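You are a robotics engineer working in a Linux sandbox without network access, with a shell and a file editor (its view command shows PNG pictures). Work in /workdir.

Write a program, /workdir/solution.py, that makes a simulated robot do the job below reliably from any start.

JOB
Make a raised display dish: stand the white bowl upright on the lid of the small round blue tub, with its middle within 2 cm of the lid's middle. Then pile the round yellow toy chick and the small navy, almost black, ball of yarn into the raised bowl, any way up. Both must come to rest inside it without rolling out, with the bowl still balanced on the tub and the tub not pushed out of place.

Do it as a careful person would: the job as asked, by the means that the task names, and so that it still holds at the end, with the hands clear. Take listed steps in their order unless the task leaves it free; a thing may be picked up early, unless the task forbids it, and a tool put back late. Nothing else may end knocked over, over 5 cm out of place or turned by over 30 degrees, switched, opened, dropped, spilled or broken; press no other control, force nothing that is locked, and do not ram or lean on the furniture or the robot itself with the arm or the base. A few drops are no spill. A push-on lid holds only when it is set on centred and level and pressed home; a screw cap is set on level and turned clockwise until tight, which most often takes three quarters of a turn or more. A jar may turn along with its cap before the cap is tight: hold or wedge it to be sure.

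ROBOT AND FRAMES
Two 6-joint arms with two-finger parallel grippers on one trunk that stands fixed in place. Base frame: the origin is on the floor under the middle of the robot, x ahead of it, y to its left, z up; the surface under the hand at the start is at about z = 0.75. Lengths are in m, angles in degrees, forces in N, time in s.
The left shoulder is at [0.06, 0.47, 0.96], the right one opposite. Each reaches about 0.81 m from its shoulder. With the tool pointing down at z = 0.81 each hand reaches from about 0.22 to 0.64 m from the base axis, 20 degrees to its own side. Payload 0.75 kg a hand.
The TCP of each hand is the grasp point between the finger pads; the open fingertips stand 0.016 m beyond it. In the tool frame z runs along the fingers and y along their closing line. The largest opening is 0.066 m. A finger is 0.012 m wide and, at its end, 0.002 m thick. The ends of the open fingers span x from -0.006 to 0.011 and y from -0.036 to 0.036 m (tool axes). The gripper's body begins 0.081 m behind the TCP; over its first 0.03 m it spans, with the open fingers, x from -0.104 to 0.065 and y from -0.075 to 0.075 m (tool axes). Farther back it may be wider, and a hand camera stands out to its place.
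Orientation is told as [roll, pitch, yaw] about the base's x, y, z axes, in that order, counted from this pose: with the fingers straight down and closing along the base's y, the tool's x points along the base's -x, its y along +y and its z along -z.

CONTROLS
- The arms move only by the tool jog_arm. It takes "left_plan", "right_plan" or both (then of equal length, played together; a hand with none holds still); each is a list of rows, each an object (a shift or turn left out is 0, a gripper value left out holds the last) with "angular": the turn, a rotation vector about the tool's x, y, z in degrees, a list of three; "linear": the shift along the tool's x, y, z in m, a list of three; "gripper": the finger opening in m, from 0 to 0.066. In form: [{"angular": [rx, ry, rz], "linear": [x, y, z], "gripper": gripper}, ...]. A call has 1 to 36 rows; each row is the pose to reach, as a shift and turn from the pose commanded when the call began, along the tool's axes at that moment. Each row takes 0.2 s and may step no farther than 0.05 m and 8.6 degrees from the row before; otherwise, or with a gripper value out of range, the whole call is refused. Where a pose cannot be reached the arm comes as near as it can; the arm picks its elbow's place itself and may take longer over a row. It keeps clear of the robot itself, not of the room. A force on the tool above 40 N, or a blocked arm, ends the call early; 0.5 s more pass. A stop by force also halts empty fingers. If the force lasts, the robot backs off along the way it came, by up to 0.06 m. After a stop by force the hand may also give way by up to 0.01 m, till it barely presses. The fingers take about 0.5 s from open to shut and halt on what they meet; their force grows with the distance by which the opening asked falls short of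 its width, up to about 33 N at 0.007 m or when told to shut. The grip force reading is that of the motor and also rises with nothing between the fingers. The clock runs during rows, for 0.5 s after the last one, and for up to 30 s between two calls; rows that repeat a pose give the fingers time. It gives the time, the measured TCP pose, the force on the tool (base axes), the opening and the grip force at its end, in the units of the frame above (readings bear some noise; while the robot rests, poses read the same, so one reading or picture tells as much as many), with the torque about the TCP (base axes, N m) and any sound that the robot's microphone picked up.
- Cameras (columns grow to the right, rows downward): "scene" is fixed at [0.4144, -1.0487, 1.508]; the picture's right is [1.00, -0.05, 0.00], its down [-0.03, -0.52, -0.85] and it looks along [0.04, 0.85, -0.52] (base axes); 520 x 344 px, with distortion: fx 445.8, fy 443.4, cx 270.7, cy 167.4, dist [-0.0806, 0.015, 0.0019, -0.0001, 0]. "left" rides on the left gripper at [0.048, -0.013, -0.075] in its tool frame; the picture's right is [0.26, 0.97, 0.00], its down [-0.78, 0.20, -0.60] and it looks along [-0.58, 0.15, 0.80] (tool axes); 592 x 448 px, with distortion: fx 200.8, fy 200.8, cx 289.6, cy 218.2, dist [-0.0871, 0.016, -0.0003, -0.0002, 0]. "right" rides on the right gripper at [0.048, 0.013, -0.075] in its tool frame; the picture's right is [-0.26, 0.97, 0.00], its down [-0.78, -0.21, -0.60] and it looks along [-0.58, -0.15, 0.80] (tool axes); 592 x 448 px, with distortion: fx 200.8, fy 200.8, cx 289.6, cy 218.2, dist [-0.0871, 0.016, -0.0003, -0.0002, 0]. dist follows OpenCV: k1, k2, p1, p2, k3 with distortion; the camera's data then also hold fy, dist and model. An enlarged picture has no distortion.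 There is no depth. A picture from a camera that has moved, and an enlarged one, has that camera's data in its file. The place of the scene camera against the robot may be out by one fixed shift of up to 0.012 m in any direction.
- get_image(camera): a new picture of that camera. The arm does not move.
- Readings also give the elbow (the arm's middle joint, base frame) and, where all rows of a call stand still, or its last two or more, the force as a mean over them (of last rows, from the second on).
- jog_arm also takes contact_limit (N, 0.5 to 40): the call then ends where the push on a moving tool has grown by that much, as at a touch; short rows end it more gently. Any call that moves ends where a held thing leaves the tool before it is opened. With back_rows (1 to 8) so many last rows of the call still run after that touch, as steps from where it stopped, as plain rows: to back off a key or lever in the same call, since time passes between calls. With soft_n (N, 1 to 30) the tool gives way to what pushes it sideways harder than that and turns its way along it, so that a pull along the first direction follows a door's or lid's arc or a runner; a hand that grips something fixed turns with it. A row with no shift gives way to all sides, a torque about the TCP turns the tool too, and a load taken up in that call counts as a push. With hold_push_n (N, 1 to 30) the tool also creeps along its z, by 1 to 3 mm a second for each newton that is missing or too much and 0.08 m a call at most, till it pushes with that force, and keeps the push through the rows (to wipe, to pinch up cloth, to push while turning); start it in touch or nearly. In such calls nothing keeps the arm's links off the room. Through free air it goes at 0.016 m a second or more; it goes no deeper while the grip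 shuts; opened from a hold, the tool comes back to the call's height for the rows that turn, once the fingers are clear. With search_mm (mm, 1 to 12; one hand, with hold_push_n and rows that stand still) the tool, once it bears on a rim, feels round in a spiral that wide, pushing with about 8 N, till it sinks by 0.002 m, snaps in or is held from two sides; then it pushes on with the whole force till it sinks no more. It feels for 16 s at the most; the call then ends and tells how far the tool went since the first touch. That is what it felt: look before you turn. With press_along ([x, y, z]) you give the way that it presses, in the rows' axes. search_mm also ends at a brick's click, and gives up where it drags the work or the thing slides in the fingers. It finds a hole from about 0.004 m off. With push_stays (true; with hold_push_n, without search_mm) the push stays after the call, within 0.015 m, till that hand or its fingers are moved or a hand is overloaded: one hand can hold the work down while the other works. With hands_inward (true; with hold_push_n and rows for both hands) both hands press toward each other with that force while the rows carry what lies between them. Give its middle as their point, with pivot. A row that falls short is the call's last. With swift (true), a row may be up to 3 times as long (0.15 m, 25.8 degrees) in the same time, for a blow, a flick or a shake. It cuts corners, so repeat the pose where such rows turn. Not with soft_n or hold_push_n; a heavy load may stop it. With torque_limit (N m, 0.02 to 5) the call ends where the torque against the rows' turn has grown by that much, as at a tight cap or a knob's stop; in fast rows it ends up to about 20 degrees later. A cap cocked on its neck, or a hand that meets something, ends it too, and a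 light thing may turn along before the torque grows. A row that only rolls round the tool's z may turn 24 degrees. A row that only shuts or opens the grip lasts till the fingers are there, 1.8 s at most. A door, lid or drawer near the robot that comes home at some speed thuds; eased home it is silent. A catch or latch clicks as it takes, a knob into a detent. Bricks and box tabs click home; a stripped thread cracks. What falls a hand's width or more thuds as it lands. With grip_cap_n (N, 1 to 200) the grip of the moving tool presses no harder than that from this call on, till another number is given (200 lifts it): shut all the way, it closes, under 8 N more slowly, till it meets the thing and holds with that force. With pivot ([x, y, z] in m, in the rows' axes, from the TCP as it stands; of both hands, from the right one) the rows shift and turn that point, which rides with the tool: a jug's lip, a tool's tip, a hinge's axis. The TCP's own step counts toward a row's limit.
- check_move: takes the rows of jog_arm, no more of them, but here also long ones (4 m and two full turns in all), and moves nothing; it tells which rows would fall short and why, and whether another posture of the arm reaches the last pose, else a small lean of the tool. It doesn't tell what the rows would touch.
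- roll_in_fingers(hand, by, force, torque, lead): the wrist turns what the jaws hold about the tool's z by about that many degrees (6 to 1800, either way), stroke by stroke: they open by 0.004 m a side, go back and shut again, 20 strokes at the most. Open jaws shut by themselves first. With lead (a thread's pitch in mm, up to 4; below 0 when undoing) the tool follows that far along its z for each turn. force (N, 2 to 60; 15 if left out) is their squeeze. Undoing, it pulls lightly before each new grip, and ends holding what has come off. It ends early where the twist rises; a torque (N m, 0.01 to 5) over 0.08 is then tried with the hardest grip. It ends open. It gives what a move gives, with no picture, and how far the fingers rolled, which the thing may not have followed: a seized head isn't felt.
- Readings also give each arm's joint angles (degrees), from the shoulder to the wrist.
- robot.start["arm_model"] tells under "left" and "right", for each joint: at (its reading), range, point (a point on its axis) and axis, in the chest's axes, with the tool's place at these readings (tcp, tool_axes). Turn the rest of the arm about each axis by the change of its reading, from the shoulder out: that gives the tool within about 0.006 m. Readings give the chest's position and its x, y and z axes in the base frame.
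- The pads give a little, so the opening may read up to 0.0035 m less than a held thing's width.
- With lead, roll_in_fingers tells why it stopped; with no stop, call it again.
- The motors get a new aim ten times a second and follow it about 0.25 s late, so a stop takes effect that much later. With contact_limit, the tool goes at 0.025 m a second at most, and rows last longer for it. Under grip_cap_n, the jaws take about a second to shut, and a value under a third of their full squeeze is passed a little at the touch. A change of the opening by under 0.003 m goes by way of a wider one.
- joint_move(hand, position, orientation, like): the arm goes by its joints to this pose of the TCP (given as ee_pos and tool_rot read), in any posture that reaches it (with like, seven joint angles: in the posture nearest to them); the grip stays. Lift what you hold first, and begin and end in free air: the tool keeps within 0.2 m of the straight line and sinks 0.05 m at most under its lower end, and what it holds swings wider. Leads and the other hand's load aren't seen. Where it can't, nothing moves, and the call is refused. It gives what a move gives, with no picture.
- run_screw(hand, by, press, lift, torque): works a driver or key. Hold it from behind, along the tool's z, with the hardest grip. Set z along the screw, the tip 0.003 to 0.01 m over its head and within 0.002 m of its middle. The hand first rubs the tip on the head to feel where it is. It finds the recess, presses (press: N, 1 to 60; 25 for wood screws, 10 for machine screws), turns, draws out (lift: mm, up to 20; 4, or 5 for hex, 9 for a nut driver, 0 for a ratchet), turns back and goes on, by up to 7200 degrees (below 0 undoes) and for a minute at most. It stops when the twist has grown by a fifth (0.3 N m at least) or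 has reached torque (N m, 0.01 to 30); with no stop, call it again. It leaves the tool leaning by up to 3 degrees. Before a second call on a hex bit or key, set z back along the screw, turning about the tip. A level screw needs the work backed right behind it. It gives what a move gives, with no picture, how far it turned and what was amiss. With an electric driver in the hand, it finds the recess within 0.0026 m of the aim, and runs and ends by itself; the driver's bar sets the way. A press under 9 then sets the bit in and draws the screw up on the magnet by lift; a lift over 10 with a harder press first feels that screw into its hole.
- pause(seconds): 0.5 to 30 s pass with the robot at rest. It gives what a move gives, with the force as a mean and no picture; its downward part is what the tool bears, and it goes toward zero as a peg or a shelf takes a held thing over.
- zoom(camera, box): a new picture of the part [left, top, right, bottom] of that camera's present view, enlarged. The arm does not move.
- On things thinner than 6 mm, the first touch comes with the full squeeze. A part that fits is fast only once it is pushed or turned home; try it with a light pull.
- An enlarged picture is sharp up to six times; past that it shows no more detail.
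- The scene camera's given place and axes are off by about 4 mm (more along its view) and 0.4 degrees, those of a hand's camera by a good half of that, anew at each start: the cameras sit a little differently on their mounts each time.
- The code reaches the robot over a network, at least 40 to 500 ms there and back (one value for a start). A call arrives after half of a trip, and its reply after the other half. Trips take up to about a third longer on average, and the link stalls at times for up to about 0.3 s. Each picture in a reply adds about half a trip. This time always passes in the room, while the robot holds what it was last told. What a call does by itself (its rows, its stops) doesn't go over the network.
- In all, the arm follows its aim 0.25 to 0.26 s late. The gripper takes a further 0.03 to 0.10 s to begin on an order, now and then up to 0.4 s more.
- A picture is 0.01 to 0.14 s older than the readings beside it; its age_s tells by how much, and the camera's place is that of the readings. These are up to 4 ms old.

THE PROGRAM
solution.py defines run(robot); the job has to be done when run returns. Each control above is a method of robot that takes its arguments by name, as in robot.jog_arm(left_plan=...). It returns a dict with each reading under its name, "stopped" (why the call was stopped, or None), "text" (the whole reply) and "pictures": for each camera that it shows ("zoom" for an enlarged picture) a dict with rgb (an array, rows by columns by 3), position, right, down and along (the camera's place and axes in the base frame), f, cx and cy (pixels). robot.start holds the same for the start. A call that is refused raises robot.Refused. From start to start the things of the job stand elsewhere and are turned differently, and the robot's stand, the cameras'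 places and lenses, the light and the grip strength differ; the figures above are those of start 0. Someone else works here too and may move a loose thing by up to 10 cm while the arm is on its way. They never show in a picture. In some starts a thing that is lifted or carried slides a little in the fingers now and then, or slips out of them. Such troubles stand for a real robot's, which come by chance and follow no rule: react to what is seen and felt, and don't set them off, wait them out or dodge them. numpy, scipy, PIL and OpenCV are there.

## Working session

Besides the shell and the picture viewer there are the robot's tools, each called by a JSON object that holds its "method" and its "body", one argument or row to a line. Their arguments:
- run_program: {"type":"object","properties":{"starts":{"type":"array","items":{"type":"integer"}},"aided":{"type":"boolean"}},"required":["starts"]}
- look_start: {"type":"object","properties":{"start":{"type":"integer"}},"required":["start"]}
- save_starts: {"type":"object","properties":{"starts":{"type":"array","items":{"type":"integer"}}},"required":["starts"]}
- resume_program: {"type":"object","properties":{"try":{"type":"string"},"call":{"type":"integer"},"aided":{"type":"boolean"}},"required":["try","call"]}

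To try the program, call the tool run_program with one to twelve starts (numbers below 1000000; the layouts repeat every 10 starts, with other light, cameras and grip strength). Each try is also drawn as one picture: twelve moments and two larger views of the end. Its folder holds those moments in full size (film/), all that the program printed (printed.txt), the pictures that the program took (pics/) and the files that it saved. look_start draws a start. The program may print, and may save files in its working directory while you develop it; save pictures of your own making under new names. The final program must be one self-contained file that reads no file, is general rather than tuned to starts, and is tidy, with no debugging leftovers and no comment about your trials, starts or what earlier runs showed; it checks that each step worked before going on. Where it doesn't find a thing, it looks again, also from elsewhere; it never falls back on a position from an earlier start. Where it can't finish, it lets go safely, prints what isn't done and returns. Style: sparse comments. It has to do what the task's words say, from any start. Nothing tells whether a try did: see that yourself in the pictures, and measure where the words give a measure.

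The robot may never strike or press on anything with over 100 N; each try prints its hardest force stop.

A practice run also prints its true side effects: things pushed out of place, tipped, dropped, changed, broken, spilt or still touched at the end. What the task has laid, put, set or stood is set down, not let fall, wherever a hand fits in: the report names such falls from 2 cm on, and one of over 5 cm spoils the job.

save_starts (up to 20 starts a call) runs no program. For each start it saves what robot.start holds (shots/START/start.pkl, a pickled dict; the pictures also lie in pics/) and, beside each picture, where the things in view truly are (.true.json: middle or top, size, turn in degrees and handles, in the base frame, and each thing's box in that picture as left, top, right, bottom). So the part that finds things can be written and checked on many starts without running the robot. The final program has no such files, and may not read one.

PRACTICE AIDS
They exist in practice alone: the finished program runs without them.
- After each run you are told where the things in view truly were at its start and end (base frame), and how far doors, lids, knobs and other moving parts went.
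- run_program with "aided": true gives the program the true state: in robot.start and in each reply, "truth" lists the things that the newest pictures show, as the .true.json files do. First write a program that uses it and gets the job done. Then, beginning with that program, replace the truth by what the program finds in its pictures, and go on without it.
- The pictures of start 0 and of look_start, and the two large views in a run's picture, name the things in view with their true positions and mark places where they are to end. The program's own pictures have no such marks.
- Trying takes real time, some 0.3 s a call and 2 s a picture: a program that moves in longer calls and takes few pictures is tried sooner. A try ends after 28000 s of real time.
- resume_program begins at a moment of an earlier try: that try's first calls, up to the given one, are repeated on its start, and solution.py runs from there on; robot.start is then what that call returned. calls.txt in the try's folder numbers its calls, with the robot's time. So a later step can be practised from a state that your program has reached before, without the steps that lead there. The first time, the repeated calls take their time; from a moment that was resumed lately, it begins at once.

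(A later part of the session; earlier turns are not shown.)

```bash
cd /workdir && sed -n '/^1[0-9] GRIP r/,$p' runs/011_start0/trace.txt | sed 's/ F \[.*\] w/ w/' | cut -c1-140; for s in 3 6; do grep -E "HOLD|LET GO|GRIP|!!|SETB" runs/011_start$s/trace.txt | cut -c1-150; done
```

```text
11 GRIP r 24.6 [451 -224 796] (0.0,) w 0.0039 33.0 F [-9.6 -6.9 0.8]
12 MOVE raise_bowl/pick r 27.4 [450 -225 900] err [0 -0 -3] lean 18 w 0.0039
13 LOOK carry_bowl/measure_hold right
      HOLD bowl 0.41 [4 -77 11] [0.2 -18.3] tilt [0.1 -0.1] at [526 -234 915] TRUE err [-3 8 -0] tilt 1
14 MOVE raise_bowl/carry_bowl r 32.1 [498 -38 895] err [-0 -1 -9] lean 18 w 0.0038
15 LOOK bring/raise_bowl left
      tub ok 0.82 0.72 inn [1 -3 -3] -> [556 14 818]  TRUE err [-1 -1 -0] tilt 0
16 LOOK lower_bowl/measure_hold right
      HOLD bowl 0.58 [8 -77 12] [0.1 -18.1] tilt [0.3 0.7] at [559 10 907] TRUE err [-3 4 -2] tilt 1
17 MOVE raise_bowl/lower_bowl r 34.9 [493 -35 875] err [-2 -1 -5] lean 17 w 0.0038
18 LOOK lower_bowl/measure_hold right
      HOLD bowl 0.57 [8 -77 12] [0.1 -18.1] tilt [0.8 0.9] at [554 13 886] TRUE err [-2 4 -2] tilt 2
19 MOVE raise_bowl/lower_bowl r 37.8 [495 -35 864] err [1 -1 1] lean 19 w 0.0038
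20 GRIP r 39.8 [496 -35 862] (0.036,) w 0.0361 0.1 F [-7.1 -5.5 -0.6]
21 MOVE let_go/withdraw r 42.2 [478 -54 926] err [-0 -2 -6] lean 18 w 0.0361
22 LOOK lower_bowl/let_go right
      LET GO bowl true shift [0 1 0] tilt 1 0 to tub [1 -3 60] tub [558 14 818]
      bowl ok 0.84 0.81 inn [1 -1 2] -> [558 12 878] [1.2 -0.4] TRUE err [-1 1 -0] tilt 0
23 MOVE park/rise r 44.0 [479 -53 960] err [1 1 0] lean 18 w 0.0361
24 MOVE raise_bowl/park r 48.2 [150 -200 1006] err [-0 0 6] lean 2 w 0.0361
25 LOOK bring/raise_bowl scene
      bowl ok 0.77 1.00 inn [0 -6 1] -> [558 10 878] [0.5 -0.3] TRUE err [-1 -1 -0] tilt 0
26 MOVE travel/rise l 54.8 [512 195 958] err [-1 -0 -2] lean 50 w 0.066
27 MOVE pick/travel l 57.4 [564 155 961] err [1 -1 1] lean 21 w 0.066
28 MOVE pick/travel l 59.2 [564 155 875] err [0 -1 -2] lean 20 w 0.066
29 LOOK close_in/watch left
      tub ok 0.59 0.58 inn [2 -0 0] -> [556 14 818]  TRUE err [-2 0 -0] tilt 0
      bowl ok 0.67 0.63 inn [0 4 2] -> [558 10 878] [-0.3 0.3] TRUE err [-1 -1 -0] tilt 0
      chick ok 0.87 1.00 inn [1 -1 1] -> [578 126 781]  TRUE err [-1 0 1] tilt 0
30 MOVE pick/close_in l 61.3 [570 139 836] err [0 -3 2] lean 20 w 0.066
31 LOOK close_in/watch left
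      tub ok 0.65 0.56 inn [2 1 0] -> [556 15 818]  TRUE err [-2 1 -0] tilt 0
      bowl ok 0.61 0.66 inn [5 -9 -8] -> [560 8 878] [-2.0 -5.0] TRUE err [1 -3 -1] tilt 0
      chick ok 0.85 1.00 inn [-0 1 -1] -> [580 125 781]  TRUE err [1 -1 1] tilt 0
32 MOVE pick/close_in l 63.7 [580 121 783] err [-0 -2 0] lean 20 w 0.066
33 LOOK close_in/watch left
      tub ok 0.74 0.56 inn [1 3 1] -> [557 12 818]  TRUE err [-1 -2 0] tilt 0
      chick ok 0.81 0.93 inn [0 1 2] -> [581 124 781]  TRUE err [2 -2 1] tilt 0
34 GRIP l 66.0 [581 119 782] (0.0,) w 0.0341 31.9 F [-16.7 9.7 3.4]
35 MOVE pick/withdraw l 67.8 [573 131 816] err [-2 -1 -6] lean 20 w 0.0341
36 LOOK lay/measure_hold left
      HOLD chick 0.68 [8 0 -2] [-18.9 5.1] tilt [0.3 0.0] at [571 139 815] TRUE err [3 -3 -1] tilt 4
37 MOVE travel/rise l 72.1 [574 134 937] err [2 3 -0] lean 20 w 0.0341
38 MOVE lay/travel l 75.1 [526 43 940] err [2 3 3] lean 35 w 0.0341
39 LOOK lay/measure_hold left
      bowl ok 0.79 0.72 inn [0 3 2] -> [560 8 877] [-0.8 0.9] TRUE err [1 -3 -1] tilt 0
      HOLD chick 0.68 [7 0 1] [-19.0 5.1] tilt [-7.7 14.4] at [521 46 935] TRUE err [4 -4 -3] tilt 18
40 MOVE bring/lay l 77.4 [547 20 887] err [-2 1 -2] lean 35 w 0.0341
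41 MOVE bring/lay l 79.6 [559 10 869] err [0 1 -1] lean 35 w 0.0341
42 GRIP l 81.6 [560 9 869] (0.055999999999999994,) w 0.0564 0.2 F [-19.9 19.3 0.2]
43 MOVE let_go/withdraw l 84.1 [525 42 940] err [1 -1 1] lean 35 w 0.0564
44 LOOK lay/let_go left
      LET GO chick true shift [6 -4 -11] tilt 18 0 to tub [-1 -1 38] tub [558 14 818]
      bowl ok 0.76 0.87 inn [-1 1 1] -> [560 9 877] [-0.5 1.0] TRUE err [1 -2 -1] tilt 0
      chick ok 0.81 1.00 inn [3 -4 -3] -> [557 10 854]  TRUE err [0 -3 -2] tilt 0
45 MOVE travel/rise l 87.0 [526 42 961] err [0 0 1] lean 36 w 0.0564
46 MOVE pick/travel l 90.5 [445 162 962] err [0 1 2] lean 0 w 0.0564
47 MOVE pick/travel l 92.3 [445 160 875] err [1 -2 2] lean 0 w 0.0564
48 GRIP l 93.7 [445 160 873] (0.066,) w 0.0663 0.0 F [-2.3 2.5 3.8]
49 LOOK close_in/watch left
      ball ok 1.00 1.00 inn [-2 -0 0] -> [442 162 772]  TRUE err [1 -2 -1] tilt 45
50 MOVE pick/close_in l 95.8 [443 163 828] err [-1 1 -0] lean 0 w 0.0663
51 LOOK close_in/watch left
      ball ok 1.00 1.00 inn [-0 -0 1] -> [442 162 772]  TRUE err [1 -2 -1] tilt 45
52 MOVE pick/close_in l 98.1 [444 161 774] err [0 -0 1] lean 0 w 0.0663
53 LOOK close_in/watch left
      ball ok 0.96 0.88 inn [-0 -0 2] -> [442 162 772]  TRUE err [1 -2 -1] tilt 45
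54 GRIP l 100.4 [445 160 773] (0.0,) w 0.0278 29.7 F [5.0 -4.4 9.1]
55 MOVE pick/withdraw l 102.3 [444 161 813] err [-0 1 -0] lean 0 w 0.0277
56 LOOK lay/measure_hold left
      HOLD ball 0.70 [-1 -0 9] [0.0 0.0] tilt [-0.1 0.2] at [445 161 804] TRUE err [5 -1 -7] tilt 45
57 MOVE travel/rise l 105.5 [444 161 936] err [-1 -0 -2] lean 1 w 0.0277
58 MOVE lay/travel l 108.9 [545 24 939] err [3 -0 2] lean 45 w 0.0277
59 LOOK lay/measure_hold left
      bowl ok 0.57 0.54 inn [1 2 2] -> [560 9 877] [-0.3 0.6] TRUE err [1 -2 -1] tilt 0
      chick ok 0.80 1.00 inn [2 0 -0] -> [558 10 854]  TRUE err [1 -3 -2] tilt 0
      HOLD ball 0.71 [-1 -0 9] [0.0 0.1] tilt [-29.8 27.7] at [550 19 933] TRUE err [8 -6 -3] tilt 64
60 MOVE bring/lay l 111.3 [570 -2 898] err [-1 -0 -1] lean 45 w 0.0277
61 MOVE bring/lay l 113.5 [584 -13 879] err [-0 0 -1] lean 45 w 0.0277
62 GRIP l 115.3 [585 -13 880] (0.0652,) w 0.0649 0.1 F [-22.1 20.1 0.8]
63 MOVE let_go/withdraw l 118.1 [535 34 946] err [1 1 -4] lean 44 w 0.0649
64 LOOK lay/let_go left
      LET GO ball true shift [4 -5 -26] tilt 63 59 to tub [27 -30 33] tub [558 14 818]
      bowl ok 0.56 0.57 inn [-0 1 1] -> [560 9 877] [0.3 0.6] TRUE err [1 -2 -1] tilt 0
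      chick ok 0.85 1.00 inn [-5 3 4] -> [556 11 855]  TRUE err [1 -4 -1] tilt 0
      ball ok 0.67 1.00 inn [-7 1 4] -> [584 -18 850]  TRUE err [-1 -2 -1] tilt 59
65 MOVE park_both/park l 122.7 [151 202 1005] err [1 2 5] lean 2 w 0.0649
66 LOOK take_stock scene
      bowl ok 0.53 1.00 inn [0 2 1] -> [560 9 878] [0.0 0.0] TRUE err [1 -2 -1] tilt 0
      chick ok 1.00 1.00 inn [-3 -1 1] -> [555 11 855]  TRUE err [-0 -4 -1] tilt 0
67 MOVE peer/travel l 128.2 [516 64 992] err [0 2 -1] lean 30 w 0.0649
68 LOOK search/peer left
      ball ok 0.73 1.00 inn [-1 1 2] -> [583 -18 851]  TRUE err [-2 -2 -1] tilt 59
END {'tub': '[557 12 818]', 'chick': '[555 11 855]', 'bowl': '[560 9 877]', 'ball': '[583 -18 851]'} [-0.0 0.1 -0.2 1.0 -0.3 2.2] [-0.8 0.3 
11 GRIP r 24.8 [297 -148 795] (0.0,) w 0.0047 33.0 F [1.9 3.9 4.1]
      HOLD bowl 0.65 [4 -78 15] [-0.1 -18.2] tilt [-0.1 1.0] at [346 -208 912] TRUE err [-5 3 -1] tilt 1
      HOLD bowl 0.62 [4 -78 15] [-0.2 -18.2] tilt [0.0 0.9] at [353 4 913] TRUE err [-8 7 -3] tilt 3
      HOLD bowl 0.66 [4 -78 14] [-0.1 -18.5] tilt [0.5 0.7] at [353 3 892] TRUE err [-8 6 -2] tilt 3
20 GRIP r 44.7 [311 -59 864] (0.036,) w 0.0358 0.1 F [-2.0 -3.4 2.6]
      LET GO bowl true shift [-2 0 -1] tilt 2 0 to tub [0 -6 60] tub [361 5 818]
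34 GRIP l 71.4 [501 240 781] (0.0,) w 0.0344 33.0 F [-0.8 0.1 5.8]
      HOLD chick 0.68 [-1 -0 5] [0.0 0.0] tilt [0.5 -0.4] at [501 242 808] TRUE err [-5 -0 -4] tilt 1
      HOLD chick 0.68 [0 0 3] [0.0 -0.0] tilt [-5.9 8.1] at [360 -1 938] TRUE err [-6 1 -2] tilt 10
42 GRIP l 87.5 [364 -13 860] (0.055999999999999994,) w 0.0556 0.1 F [1.1 -2.2 4.4]
      LET GO chick true shift [-3 3 -5] tilt 10 0 to tub [6 -15 38] tub [361 5 818]
48 GRIP l 103.5 [393 171 873] (0.066,) w 0.0655 0.0 F [2.5 -2.5 6.1]
54 GRIP l 111.5 [390 154 775] (0.0,) w 0.03 29.4 F [-9.9 9.9 4.8]
      HOLD ball 0.70 [-4 0 13] [-4.9 8.6] tilt [0.6 0.1] at [385 156 801] TRUE err [-11 -4 -10] tilt 48
      HOLD ball 0.73 [-4 -0 14] [-4.9 8.7] tilt [9.6 0.3] at [335 35 924] TRUE err [-5 -1 -9] tilt 41
62 GRIP l 130.3 [331 37 874] (0.0652,) w 0.0653 0.1 F [0.6 -1.0 4.2]
      LET GO ball true shift [4 -8 -20] tilt 41 60 to tub [-19 23 32] tub [361 5 818]
18 GRIP r 39.5 [514 -216 796] (0.0,) w 0.0033 33.1 F [-10.0 -5.4 4.0]
      HOLD bowl 0.65 [-3 -79 16] [-0.5 -18.1] tilt [0.6 1.1] at [577 -177 898] TRUE err [5 4 -3] tilt 4
      HOLD bowl 0.66 [-2 -79 18] [-0.8 -17.9] tilt [-0.3 0.4] at [577 -176 914] TRUE err [5 3 -5] tilt 3
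      HOLD bowl 0.66 [-3 -78 15] [-0.3 -18.7] tilt [1.2 0.6] at [461 9 917] TRUE err [3 3 -1] tilt 3
      HOLD bowl 0.69 [-3 -77 15] [-0.2 -18.9] tilt [0.1 0.2] at [464 11 896] TRUE err [2 3 -0] tilt 2
29 GRIP r 61.2 [414 -49 866] (0.036,) w 0.0367 0.0 F [-3.8 -4.1 -1.4]
      LET GO bowl true shift [0 -1 -1] tilt 2 0 to tub [-3 -2 60] tub [463 11 818]
43 GRIP l 88.8 [458 305 782] (0.0,) w 0.0336 32.5 F [2.0 -0.8 5.3]
      HOLD chick 0.72 [5 0 -0] [-0.0 -0.0] tilt [0.2 0.0] at [453 307 820] TRUE err [-6 4 2] tilt 0
      HOLD chick 0.76 [5 -0 -1] [-0.0 0.0] tilt [-16.2 18.0] at [450 25 937] TRUE err [-6 7 1] tilt 25
51 GRIP l 105.7 [474 -9 864] (0.055999999999999994,) w 0.0565 0.2 F [-16.7 16.9 0.3]
      LET GO chick true shift [0 -1 -3] tilt 25 15 to tub [13 -21 41] tub [463 10 818]
57 GRIP l 120.5 [291 69 870] (0.066,) w 0.0657 0.1 F [-1.2 5.8 -1.1]
63 GRIP l 128.8 [323 57 774] (0.0,) w 0.0257 30.5 F [-2.6 5.6 4.1]
      HOLD ball 0.66 [-0 0 4] [-19.6 -0.0] tilt [-0.4 -0.2] at [313 64 811] TRUE err [1 -2 -3] tilt 45
      HOLD ball 0.67 [-0 0 4] [-19.6 -0.0] tilt [6.7 -7.5] at [432 40 932] TRUE err [-0 -1 -4] tilt 40
71 GRIP l 144.5 [439 29 856] (0.0652,) w 0.0653 0.1 F [-2.1 4.0 2.9]
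      LET GO ball true shift [-1 -1 -11] tilt 39 39 to tub [-25 19 29] tub [463 10 818]
```

View /workdir/runs/011_start0/film.png

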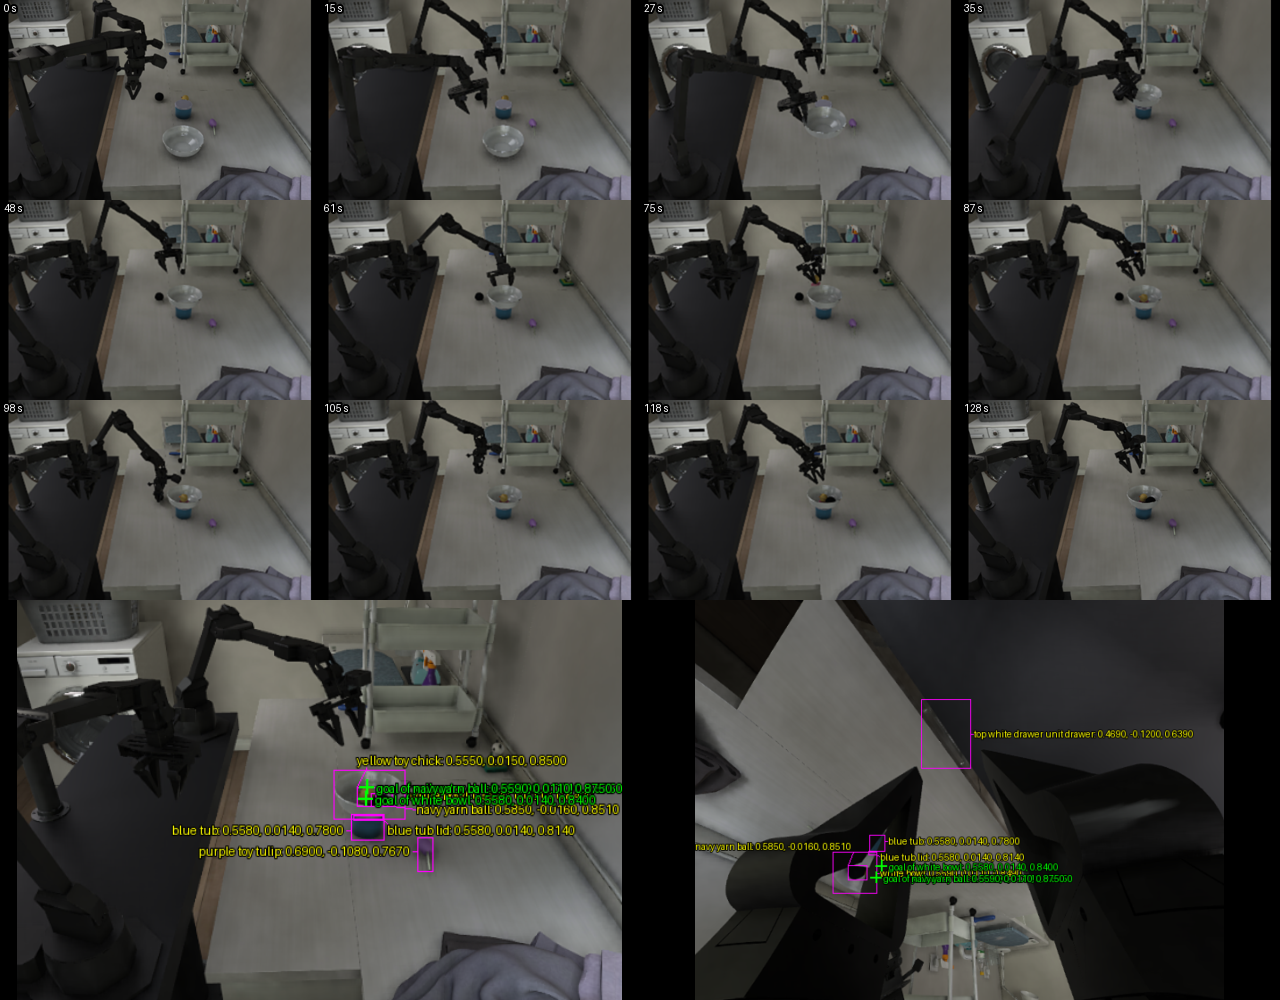

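```bash
cd /workdir && wc -l src/*.py my/hooks.py && cat build.sh && cat src/a_geom.py src/b_arm.py
```

```text
   69 src/a_geom.py
  198 src/b_arm.py
  204 src/c_view.py
  152 src/d_world.py
  456 src/e_job.py
   98 my/hooks.py
 1177 total
#!/bin/bash
# build.sh dev|final
cd /workdir
cat src/a_geom.py src/b_arm.py src/c_view.py src/d_world.py src/e_job.py > my/sol.py
if [ "$1" = dev ]; then cat my/sol.py my/hooks.py > solution.py; else cp my/sol.py solution.py; fi
python3 -m py_compile solution.py && wc -l solution.py
"""Stands the bowl on the tub's lid, then lays the chick and the ball of yarn into it."""
import itertools

import cv2
import numpy as np
from scipy.spatial.transform import Rotation

UP = np.array([0.0, 0.0, 1.0])
TOOL_DOWN = np.diag([-1.0, 1.0, -1.0])
OPEN = 0.066
TABLE = 0.75
MIDDLE = np.array([0.47, 0.0, TABLE])

RIM_RADIUS, BOWL_FLOOR, WALL_LEAN = 0.082, 0.008, 19.0
BOWL_WALL = np.array([(0.0, 0.005), (0.034, 0.005), (0.055, 0.014), (0.066, 0.021), (0.073, 0.029), (0.082, 0.058)])
# The outside of the bowl: radius, height, and how far the surface faces down.
BOWL_SKIN = np.array([(0.036, 0.0, 90), (0.036, 0.0, 60), (0.057, 0.013, 58), (0.067, 0.0195, 50), (0.072, 0.0245, 38),
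                      (0.075, 0.030, 22), (0.083, 0.055, 18)])
TUB_RADIUS, LID_RADIUS = 0.040, 0.0435
RADIUS = {"chick": 0.019, "ball": 0.0236}
LUMPS = {"bowl": 0.001, "tub": 0.0007, "wall": 0.001, "chick": 0.0005, "ball": 0.0015}
# Each thing's place is the middle of its rim, lid or body, this high over its foot.
HEIGHT = {"tub": 0.068, "bowl": 0.060, "chick": 0.030, "ball": 0.0225}
LID = TABLE + HEIGHT["tub"]

norm = np.linalg.norm


class Setback(Exception):
    """A step did not work."""


def unit(v):
    return v / norm(v, axis=-1, keepdims=True)


def turn(vector):
    return Rotation.from_rotvec(vector, degrees=True).as_matrix()


def rotvec(matrix):
    return Rotation.from_matrix(matrix).as_rotvec(degrees=True)


def heading(degrees):
    return np.array([np.cos(np.radians(degrees)), np.sin(np.radians(degrees)), 0.0])


def azimuth(v):
    return float(np.degrees(np.arctan2(v[1], v[0])))


def at_height(p, z):
    return np.array([p[0], p[1], z])


def apart(p, q):
    return norm((p - q)[..., :2], axis=-1)


def ramp(x, low, high):
    return np.clip((x - low) / (high - low), 0, 1).astype(np.float32)


def aimed(bearing, lean, roll):
    """Tool axes with the fingers leaning from straight down toward a bearing."""
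    return turn(bearing * UP) @ turn([0, -lean, 0]) @ TOOL_DOWN @ turn(roll * UP)


def loft(sections, step=0.006):
    """Points on the skin of a solid given as rectangles (x0, x1, y0, y1, z)."""
    points = []
    for first, second in zip(sections, sections[1:]):
        for x0, x1, y0, y1, z in np.linspace(first, second, int(abs(first[4] - second[4]) / step) + 2):
            xs, ys = (np.linspace(a, b, int((b - a) / (2 * step)) + 2) for a, b in ((x0, x1), (y0, y1)))
            points += [(x, y, z) for x in xs for y in ys if x in (x0, x1) or y in (y0, y1)]
    return np.array(points)


FINGER = loft([(-0.003, 0.009, 0.0, 0.002, 0.016), (-0.021, 0.021, 0.005, 0.023, -0.034),
               (-0.026, 0.030, 0.006, 0.026, -0.048), (-0.018, 0.024, 0.007, 0.027, -0.072)])
RAIL = loft([(-0.02, 0.022, -0.075, 0.075, -0.072), (-0.035, 0.033, -0.075, 0.075, -0.1)], 0.01)
WRIST = loft([(-0.036, 0.025, -0.035, 0.035, -0.1), (-0.036, 0.036, -0.036, 0.036, -0.23)], 0.03)
BRACKET = loft([(-0.105, -0.035, -0.026, 0.026, -0.094), (-0.115, -0.035, -0.026, 0.026, -0.14)], 0.02)
CAMERA = loft([(0.042, 0.066, 0.003, 0.027, -0.068), (0.042, 0.066, 0.003, 0.027, -0.093)])


class Link:
    """The robot and its newest readings."""

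    def __init__(self, robot):
        self.robot, self.state = robot, robot.start

    def call(self, control, **arguments):
        try:
            reply = getattr(self.robot, control)(**arguments)
        except self.robot.Refused as refusal:
            raise Setback(f"{control} was refused: {refusal}") from refusal
        if "left_ee_pos" in reply:
            self.state = reply
        return reply


class Arm:
    """One arm, driven so as to make up for the offsets and the slack of its joints."""

    JOINTS = [0, 1, 3, 4, 5, 6]
    STILL = np.array([0.05, 0.06, 0.08, 0.2, 0.15, 0.3])
    HAND, REACH = 0.2, 0.59

    def __init__(self, link, side):
        self.link, self.side = link, side
        self.sign = 1 if side == "left" else -1
        model = link.state["arm_model"][side]
        chest, origin = np.array(link.state["chest axes"]), np.array(link.state["chest position"])
        self.home = np.array(model["at"])[self.JOINTS]
        self.limits = np.array(model["range"])[self.JOINTS] + [3, -3]
        self.points = np.array(model["point"])[self.JOINTS] @ chest + origin
        self.axes = unit(np.array(model["axis"])[self.JOINTS] @ chest)
        self.home_tcp = np.array(model["tcp"]) @ chest + origin
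        self.home_tool = turn(rotvec((np.array(model["tool_axes"]) @ chest).T))
        self.shoulder = self.points[1]
        self.lens = np.array([0.048, -0.013 * self.sign, -0.075])
        self.offset = np.zeros(6)
        self.aim = self.reading()
        # How far each joint's aim has to lead it, turning down (row 0) and up (row 1).
        self.lead = np.array([[-0.15, -1.3, -0.5, -0.4, -0.25, -0.3], [0.2, 0.75, 0.4, 0.3, 0.25, 0.4]])

    def reading(self):
        state = self.link.state
        coarse = np.array(state[self.side + "_joint angles"])[self.JOINTS]
        tool = Rotation.from_euler("xyz", state[self.side + "_tool_rot"], degrees=True).as_matrix() @ TOOL_DOWN
        fine = self.inverse(np.array(state[self.side + "_ee_pos"]), tool, coarse)
        return coarse if fine is None or np.abs(fine - coarse).max() > 0.3 else fine

    def joints(self):
        return self.reading() + self.offset

    def pose(self):
        return self.forward(self.joints())

    def width(self):
        return self.link.state[self.side + "_width"]

    def chain(self, q):
        rot, shift, points, axes = np.eye(3), np.zeros(3), [], []
        for step, point, axis in zip(turn(self.axes * (q - self.home)[:, None]), self.points, self.axes):
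            points.append(rot @ point + shift)
            axes.append(rot @ axis)
            shift = shift + rot @ (point - step @ point)
            rot = rot @ step
        return rot @ self.home_tcp + shift, rot @ self.home_tool, np.array(points), np.array(axes)

    def forward(self, q):
        return self.chain(q)[:2]

    def inverse(self, p, tool, seed):
        q = np.array(seed, float)
        for _ in range(40):
            tcp, rot, points, axes = self.chain(q)
            error = np.r_[p - tcp, np.radians(rotvec(tool @ rot.T))]
            if np.abs(error).max() < 1e-5:
                return q
            jacobian = np.radians(np.vstack([np.cross(axes, tcp - points).T, axes.T]))
            step = np.linalg.solve(jacobian.T @ jacobian + 1e-9 * np.eye(6), jacobian.T @ error)
            q += step * min(1.0, 20.0 / np.abs(step).max())
        return None

    def allowed(self, q):
        return q is not None and np.all((q > self.limits[:, 0]) & (q < self.limits[:, 1])) and q[4] > 10

    def stretch(self, p, tool):
        """How far the wrist is from the shoulder; endless where the arm would be folded up."""
        wrist = p - self.HAND * tool[:, 2]
        return norm(wrist - self.shoulder) if apart(wrist, self.shoulder) > 0.19 else np.inf

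    def posture(self, p, tool):
        """Joint angles for a pose, with elbow and wrist up, or None."""
        swing = azimuth(p - self.HAND * tool[:, 2] - self.shoulder) - azimuth(self.points[4] - self.shoulder)
        seed = np.array([self.home[0] + swing * self.axes[0, 2], 15, 90, 0, 65, 0])
        _, rot, _, axes = self.chain(seed)
        seed[5] = rotvec(tool @ rot.T) @ axes[5]
        q = self.inverse(p, tool, seed)
        if q is not None:
            q[5] = (q[5] + 180) % 360 - 180
        return q if self.allowed(q) else None

    def strain(self, p, tool):
        """How badly a pose suits the wrist: it should be neither nearly straight nor near the end of its roll."""
        q = self.posture(p, tool)
        return np.inf if q is None else max(0, 30 - q[4]) / 8 + max(0, abs(q[5]) - 135) / 10

    def hand_parts(self, width):
        finger = FINGER + [0, width / 2, 0]
        return [finger, finger * [1, -1, 1], RAIL, WRIST, BRACKET, CAMERA * [1, -self.sign, 1]]

    def solids(self, camera):
        """Convex pieces, with margins, that cover what this arm hides from a camera."""
        p, tool, joints, _ = self.chain(self.joints())
        parts = [p + part @ tool.T for part in self.hand_parts(self.width())]
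        if camera == self.side:
            return [(part, 0.002) for part in parts[:2]]
        return [(part, 0.006) for part in parts] + [(joints[[1, 2]], 0.06), (joints[[2, 4]], 0.04)]

    def route(self, p, tool, speed):
        """Joint angles row by row: along the straight line if the arm can keep to it."""
        path = [self.joints()]
        p0, tool0 = self.forward(path[0])
        swing = rotvec(tool @ tool0.T)

        def eased(rows):
            return (1 - np.cos(np.linspace(0, np.pi, int(1.3 * rows) + 2)[1:])) / 2

        for part in eased(max(norm(p - p0) / 0.2, norm(swing) / 50) / speed):
            path.append(self.inverse(p0 + part * (p - p0), turn(part * swing) @ tool0, path[-1]))
            if not self.allowed(path[-1]) or np.abs(path[-1] - path[-2]).max() > 20:
                goal = self.posture(p, tool)
                if goal is None:
                    raise Setback(f"a pose is out of the {self.side} arm's reach")
                rows = max(norm(p - p0) / 0.2, np.abs(goal - path[0]).max() / 50) / speed
                return path[0] + np.r_[0, eased(rows)][:, None] * (goal - path[0])

    def move(self, p, tool=None, speed=0.15, touching=False):
        path = self.route(p, self.pose()[1] if tool is None else tool, speed) - self.offset
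        expected, aim, way, aims = path[0], self.aim, np.full(6, -1), []
        for q in path[1:]:
            moves = np.abs(q - expected) > self.STILL
            way = np.where(moves, q > expected, way)
            aim = np.where(moves, q + self.lead[way, range(6)], aim)
            expected = np.where(moves, q, expected)
            aims.append(aim)
        self.play(aims + [aim, aim])
        if not touching:
            moved = np.flatnonzero(way >= 0)
            self.lead[way[moved], moved] += 0.8 * (expected - self.reading())[moved]

    def settle(self, p, tool, speed=0.08, within=0.002):
        for _ in range(3):
            self.move(p, tool, speed)
            if norm(self.pose()[0] - p) < within:
                return

    def play(self, aims):
        path = [self.aim]
        for aim in aims:
            (p0, tool0), (p, tool) = self.forward(path[-1]), self.forward(aim)
            parts = int(max(norm(p - p0) / 0.045, norm(rotvec(tool0.T @ tool)) / 7.0)) + 1
            path += list(np.linspace(path[-1], aim, parts + 1)[1:])
        for first in range(1, len(path), 36):
            p0, tool0 = self.forward(self.aim)
            rows = [{"linear": (tool0.T @ (p - p0)).tolist(), "angular": rotvec(tool0.T @ tool).tolist()}
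                    for p, tool in map(self.forward, path[first:first + 36])]
            self.aim = path[first:first + 36][-1]
            self.jog(rows)

    def jog(self, rows):
        stopped = self.link.call("jog_arm", **{self.side + "_plan": rows})["stopped"]
        if stopped:
            self.aim = self.reading()
            raise Setback(f"the {self.side} arm was stopped: {stopped}")

    def fingers(self, width, rows=1):
        widths = np.clip(np.linspace(self.width(), width, rows + 1)[1:], 0, OPEN)
        self.jog([{"gripper": float(w)} for w in (*widths, width)])
```

```bash
cd /workdir && cat src/c_view.py
```

```text
ANGLES = np.linspace(0, 2 * np.pi, 96, endpoint=False)[:, None]
STAR = unit(np.array([way for way in itertools.product((-1.0, 0.0, 1.0), repeat=3) if any(way)]))
SKIN_STEPS = np.vstack([np.linspace(low, high, count, endpoint=False)
                        for low, high, count in zip(BOWL_SKIN, BOWL_SKIN[1:], (8, 0, 3, 3, 4, 6))])


def ring(axis):
    first = unit(np.cross(axis, [0.8, 0.6, 0.0] if abs(axis[2]) > 0.1 else UP))
    return np.cos(ANGLES) * first + np.sin(ANGLES) * np.cross(axis, first)


def outline(name, centre, axis, eye):
    """Points on the outline of a thing seen from eye, their normals, and the half widths of its edges."""
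    if name in RADIUS:
        sight, sine = unit(centre - eye), min(0.9, RADIUS[name] / norm(centre - eye))
        normals = ring(sight) * np.sqrt(1 - sine ** 2) - sine * sight
        return centre + RADIUS[name] * normals, normals, 0 * normals
    if name in ("tub", "wall"):
        back = unit(at_height(centre - eye, 0))
        side = np.cross(back, UP)
        arc = np.linspace(-1.6, 1.6, 48)[:, None] if name == "tub" else np.linspace(2.0, 2 * np.pi - 2.0, 16)[:, None]
        out = np.cos(arc) * back + np.sin(arc) * side
        drop = np.linspace(0.015, 0.045, 8)[:, None] * UP
        pieces = [(TUB_RADIUS * side - drop, unit(drop)), (-TUB_RADIUS * side - drop, -unit(drop))]
        if name == "tub":
            pieces += [(LID_RADIUS * out - 0.001 * UP, np.cross(UP, out))]
        else:
            pieces += [(LID_RADIUS * out - 0.007 * UP, np.cross(out, UP)), (0.038 * out - 0.065 * UP, np.cross(UP, out))]
        points, tangents = map(np.vstack, zip(*pieces))
        return centre + points, unit(np.cross(tangents, eye - centre - points)), 0 * points
    out = ring(axis)
    rim = centre + RIM_RADIUS * out
    rim_normals = unit(np.cross(np.cross(axis, out), eye - rim))
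    radius, height, dip = SKIN_STEPS.T[..., None, None]
    skin = centre + radius * out + (height - HEIGHT[name]) * axis
    normals = np.cos(np.radians(dip)) * out - np.sin(np.radians(dip)) * axis
    grazed = np.abs((normals * unit(eye - skin)).sum(-1)) < 0.03
    widths = 0.002 * rim_normals * np.abs((rim_normals * out).sum(1, keepdims=True))
    return np.vstack([rim, skin[grazed]]), np.vstack([rim_normals, normals[grazed]]), np.vstack([widths, 0 * skin[grazed]])


def standing(height_doubt, tilt_doubt, doubt=0.05):
    """Covariance of the place and tilt of an upright thing."""
    return np.diag([doubt, doubt, height_doubt, tilt_doubt, tilt_doubt]) ** 2


class Sighting:
    def __init__(self, centre, axis, score, seen):
        self.centre, self.axis, self.score, self.seen = centre, axis, score, seen


class View:
    """A picture, in which the things are found by their colour and outline."""

    def __init__(self, picture):
        self.eye = np.array(picture["position"], float)
        self.axes = np.array([picture[key] for key in ("right", "down", "along")], float)
        self.focal = np.array([picture["f"], picture.get("fy", picture["f"])])
        self.middle = np.array([picture["cx"], picture["cy"]])
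        self.dist = picture.get("dist", np.zeros(5))
        rgb = cv2.GaussianBlur(np.asarray(picture["rgb"], np.float32), (0, 0), 0.8)
        self.size = np.array(rgb.shape[1::-1])
        column, row = (part[::4, ::4] for part in np.meshgrid(*map(np.arange, self.size)))
        rays = np.dstack([(np.dstack([column, row]) - self.middle) / self.focal, np.ones(row.shape)]) @ self.axes
        ground = self.eye + rays * (TABLE - self.eye[2]) / np.minimum(rays[..., 2:], -0.01)
        on_table = np.all(np.abs(ground - MIDDLE) < [0.27, 0.5, 0.001], axis=-1)
        pixels = rgb[row, column][on_table if on_table.mean() > 0.03 else row >= 0]
        light = pixels.sum(1)
        white = np.median(pixels[light >= 0.55 * np.percentile(light, 85)], axis=0) + 1.0
        red, green, blue = np.moveaxis(rgb / white, 2, 0)
        grey = (red + green + blue) / 3
        self.maps = {
            "bowl": np.log(grey + 0.1),
            "tub": np.clip(np.log((blue + 0.1) / (green + 0.1)), -0.15, 0.25) / 0.12,
            "wall": np.clip((np.minimum(green, blue) - red) / (grey + 0.1) / 0.35, -0.2, 1.2),
            "chick": ramp((np.minimum(red, green) - blue) / (grey + 0.1), 0.12, 0.36) * ramp(red / (green + 0.01), 0.95, 1.05),
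            "ball": ramp(grey, 0.5, 0.1),
        }
        self.grey = grey
        self.clear = np.ones(grey.shape, np.float32)

    def hide(self, points, margin):
        """Leaves out what a convex solid covers."""
        points = (points[:, None] + margin * STAR).reshape(-1, 3)
        points = points[unit(points - self.eye) @ self.axes[2] > 0.35]
        if len(points):
            cv2.fillConvexPoly(self.clear, cv2.convexHull(self.project(points).round().astype(np.int32)), 0)

    def project(self, points):
        local = (points - self.eye) @ self.axes.T
        depth = np.maximum(local[..., 2], 1e-6)
        x, y = np.clip(local[..., 0] / depth, -4, 4), np.clip(local[..., 1] / depth, -4, 4)
        k1, k2, p1, p2, k3 = self.dist
        r = x * x + y * y
        gain = 1 + r * (k1 + r * (k2 + r * k3))
        bent = [x * gain + 2 * p1 * x * y + p2 * (r + 2 * x * x), y * gain + 2 * p2 * x * y + p1 * (r + 2 * y * y)]
        return np.stack(bent, -1) * self.focal + self.middle

    def sample(self, image, points):
        uv = self.project(points).astype(np.float32)
        return cv2.remap(image, uv.reshape(len(uv), -1, 2), None, cv2.INTER_LINEAR).reshape(uv.shape[:-1])

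    def candidates(self, name, around, reach):
        cell = 0.002
        steps = np.arange(-reach - 0.1, reach + 0.1, cell)
        x, y = np.meshgrid(steps, steps)
        grid = around + np.stack([x, y, 0 * x], -1)
        flat = self.sample(self.maps[name], grid)
        clear = cv2.erode(self.sample(self.clear, grid), np.ones((3, 3)))
        if name == "bowl":
            gy, gx = np.gradient(flat)
            edges = clear * (gx + 1j * gy) ** 2 / (gx * gx + gy * gy + 0.015 ** 2)
            steps = np.arange(-48, 49) * cell
            spot = steps + 1j * steps[:, None]
            kernel = np.exp(-((abs(spot) - RIM_RADIUS) / 0.004) ** 2 + 2j * np.angle(spot))
            vote = cv2.filter2D(edges.real, -1, kernel.real) + cv2.filter2D(edges.imag, -1, kernel.imag)
            vote /= abs(kernel).sum()
        elif name == "wall":
            front = grid + 0.03 * unit((self.eye - grid) * [1, 1, 0]) - 0.037 * UP
            vote = cv2.GaussianBlur(self.sample(self.maps[name] * self.clear, front), (0, 0), 0.03 / cell)
        else:
            size = RADIUS.get(name, LID_RADIUS) / cell
            flat = cv2.GaussianBlur(flat * clear, (0, 0), 0.15 * size)
            vote = np.mean([ramp(np.minimum(flat, np.roll(flat, (0.5 * step).round().astype(int), (0, 1)))
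                                 - np.roll(flat, (1.7 * step).round().astype(int), (0, 1)), 0.1, 0.8)
                            for step in size * ring(UP)[::8, :2]], axis=0)
            vote = cv2.GaussianBlur(vote, (0, 0), 0.3 * size)
        peaks = (vote == cv2.dilate(vote, np.ones((11, 11)))) & (vote > 0.05) & (np.hypot(x, y) <= reach)
        return grid[peaks][np.argsort(-vote[peaks])[:int(3 + 30 * reach)]]

    def refine(self, name, centre, axis, doubt, expected):
        """Fits place, tilt and size to the edges near the outline."""
        upright, swell = axis, 0.0
        pixel = norm(centre - self.eye) / self.focal[0]
        prior = np.eye(6) / (LUMPS[name] ** 2 + (0.4 * pixel) ** 2)
        prior[:5, :5] = np.linalg.inv(doubt)
        for span in (0.012, 0.010, 0.008, 0.006, 0.005, 0.004, 0.003, 0.002):
            span = max(min(span, 12 * pixel), 2 * pixel, 4 * LUMPS[name])
            points, normals, widths = outline(name, centre, axis, self.eye)
            offsets = np.linspace(-span, span, 25)
            lines = points[:, None] + (swell + offsets[:, None]) * normals[:, None]
            strength = np.mean([self.edge(name, lines + side * widths[:, None], normals[:, None], pixel)
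                                for side in ((-1, 1) if widths.any() else (0,))], axis=0)
            best = np.argmax(strength * np.exp(-(offsets / span) ** 2), axis=1)
            weight = trust = ramp(strength[np.arange(len(best)), best], 0.3, 1.0)
            rows = np.c_[normals, np.radians(np.cross(points - centre, normals))[:, :2], np.ones(len(points))]
            pull = np.r_[expected - centre, np.degrees(np.cross(axis, upright))[:2], -swell]
            for _ in range(5):
                weighted = rows.T * weight / (0.7 * span) ** 2
                step = np.linalg.solve(weighted @ rows + prior, weighted @ offsets[best] + prior @ pull)
                weight = trust / (1 + ((offsets[best] - rows @ step) / (0.6 * span)) ** 2) ** 2
            centre, axis, swell = centre + step[:3], turn([step[3], step[4], 0]) @ axis, swell + step[5]
        return self.rate(name, centre, axis)

    def edge(self, name, points, normals, pixel):
        step = normals * (pixel if name == "bowl" else max(pixel, 0.001))
        fall = self.sample(self.maps[name], points - step) - self.sample(self.maps[name], points + step)
        clear = self.sample(self.clear, points - step) * self.sample(self.clear, points + step) > 0.99
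        return clear * (np.sqrt(np.abs(fall) / 0.06) if name == "bowl" else fall / 0.3)

    def rate(self, name, centre, axis):
        pixel = norm(centre - self.eye) / self.focal[0]
        points, normals, widths = outline(name, centre, axis, self.eye)
        gap = normals * (max(pixel, 0.001) + 2 * LUMPS[name])
        clear = self.sample(self.clear, points + gap) * self.sample(self.clear, points - gap) > 0.99
        inner = (points + (points.mean(0) if name == "wall" else centre)) / 2
        if name == "bowl":
            lines = points[:, None] + np.linspace(-1, 1, 7)[:, None] * (0.35 * gap + widths)[:, None]
            tangents = unit(np.cross(normals, points - self.eye))
            across, along = (np.mean(self.edge(name, lines, way[:, None], pixel) ** 4, 1) for way in (normals, tangents))
            good = (across - 2 * along) / (across + 2 * along + 0.15) * ramp(self.sample(self.grey, points - gap), 0.3, 0.5)
            shown = self.sample(self.clear, inner) > 0.99
            good *= ramp(((self.sample(self.grey, inner) > 0.35) & shown).sum() / (shown.sum() + 1), 0.3, 0.7)
        else:
            inside, outside, core = (self.sample(self.maps[name], p) for p in (points - gap, points + gap, inner))
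            good = ramp(np.minimum(inside, core) - outside, 0.15, 0.5)
            if name == "tub":
                front = unit(at_height(self.eye - centre, 0))
                wall = centre + TUB_RADIUS * front - np.linspace(0.02, 0.055, 8)[:, None] * UP
                teal = self.maps["wall"]
                blue = ramp(self.sample(teal, wall).max() - np.median(self.sample(teal, inner)), 0.09, 0.3)
                from_above = unit(self.eye - centre)[2] > 0.93
                good *= ramp(self.sample(self.grey, inner), 0.25, 0.4) * (0.9 if from_above else 0.4 + 0.6 * blue)
            else:
                good *= ramp(core, 0.5, 0.85)
            if name == "ball":
                around = centre + 2 * (points - centre)
                dim = (self.sample(self.grey, around) < 0.4) & (self.sample(self.clear, around) > 0.99)
                good *= ramp(dim.mean(), 0.9, 0.2)
        return Sighting(centre, axis, good[clear].sum() / (clear.sum() + 0.3 * (~clear).sum()), clear.mean())

    def find(self, name, around, reach, height_doubt=0.0002, tilt_doubt=0.05):
        """The best match within reach of a point, at about that point's height."""
        levels = [0, -0.012, 0.012] if name == "bowl" and height_doubt > 0.004 else [0]
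        # From low down, the tub's blue wall shows better than its lid.
        parts = [name, "wall"] if name == "tub" and unit(self.eye - around)[2] < 0.7 else [name]
        fits = [self.refine(part, start, UP, standing(height_doubt, tilt_doubt), at_height(start, around[2]))
                for part in parts for level in levels
                for start in (around + level * UP, *self.candidates(part, around + level * UP, reach))]
        fits = [fit for fit in fits if fit.score > 0.5 and fit.seen > 0.3 and apart(fit.centre, around) < reach + 0.01
                and abs(fit.centre[2] - around[2]) < 0.01 + 3 * height_doubt]
        return max(fits, key=lambda fit: fit.score, default=None)
```

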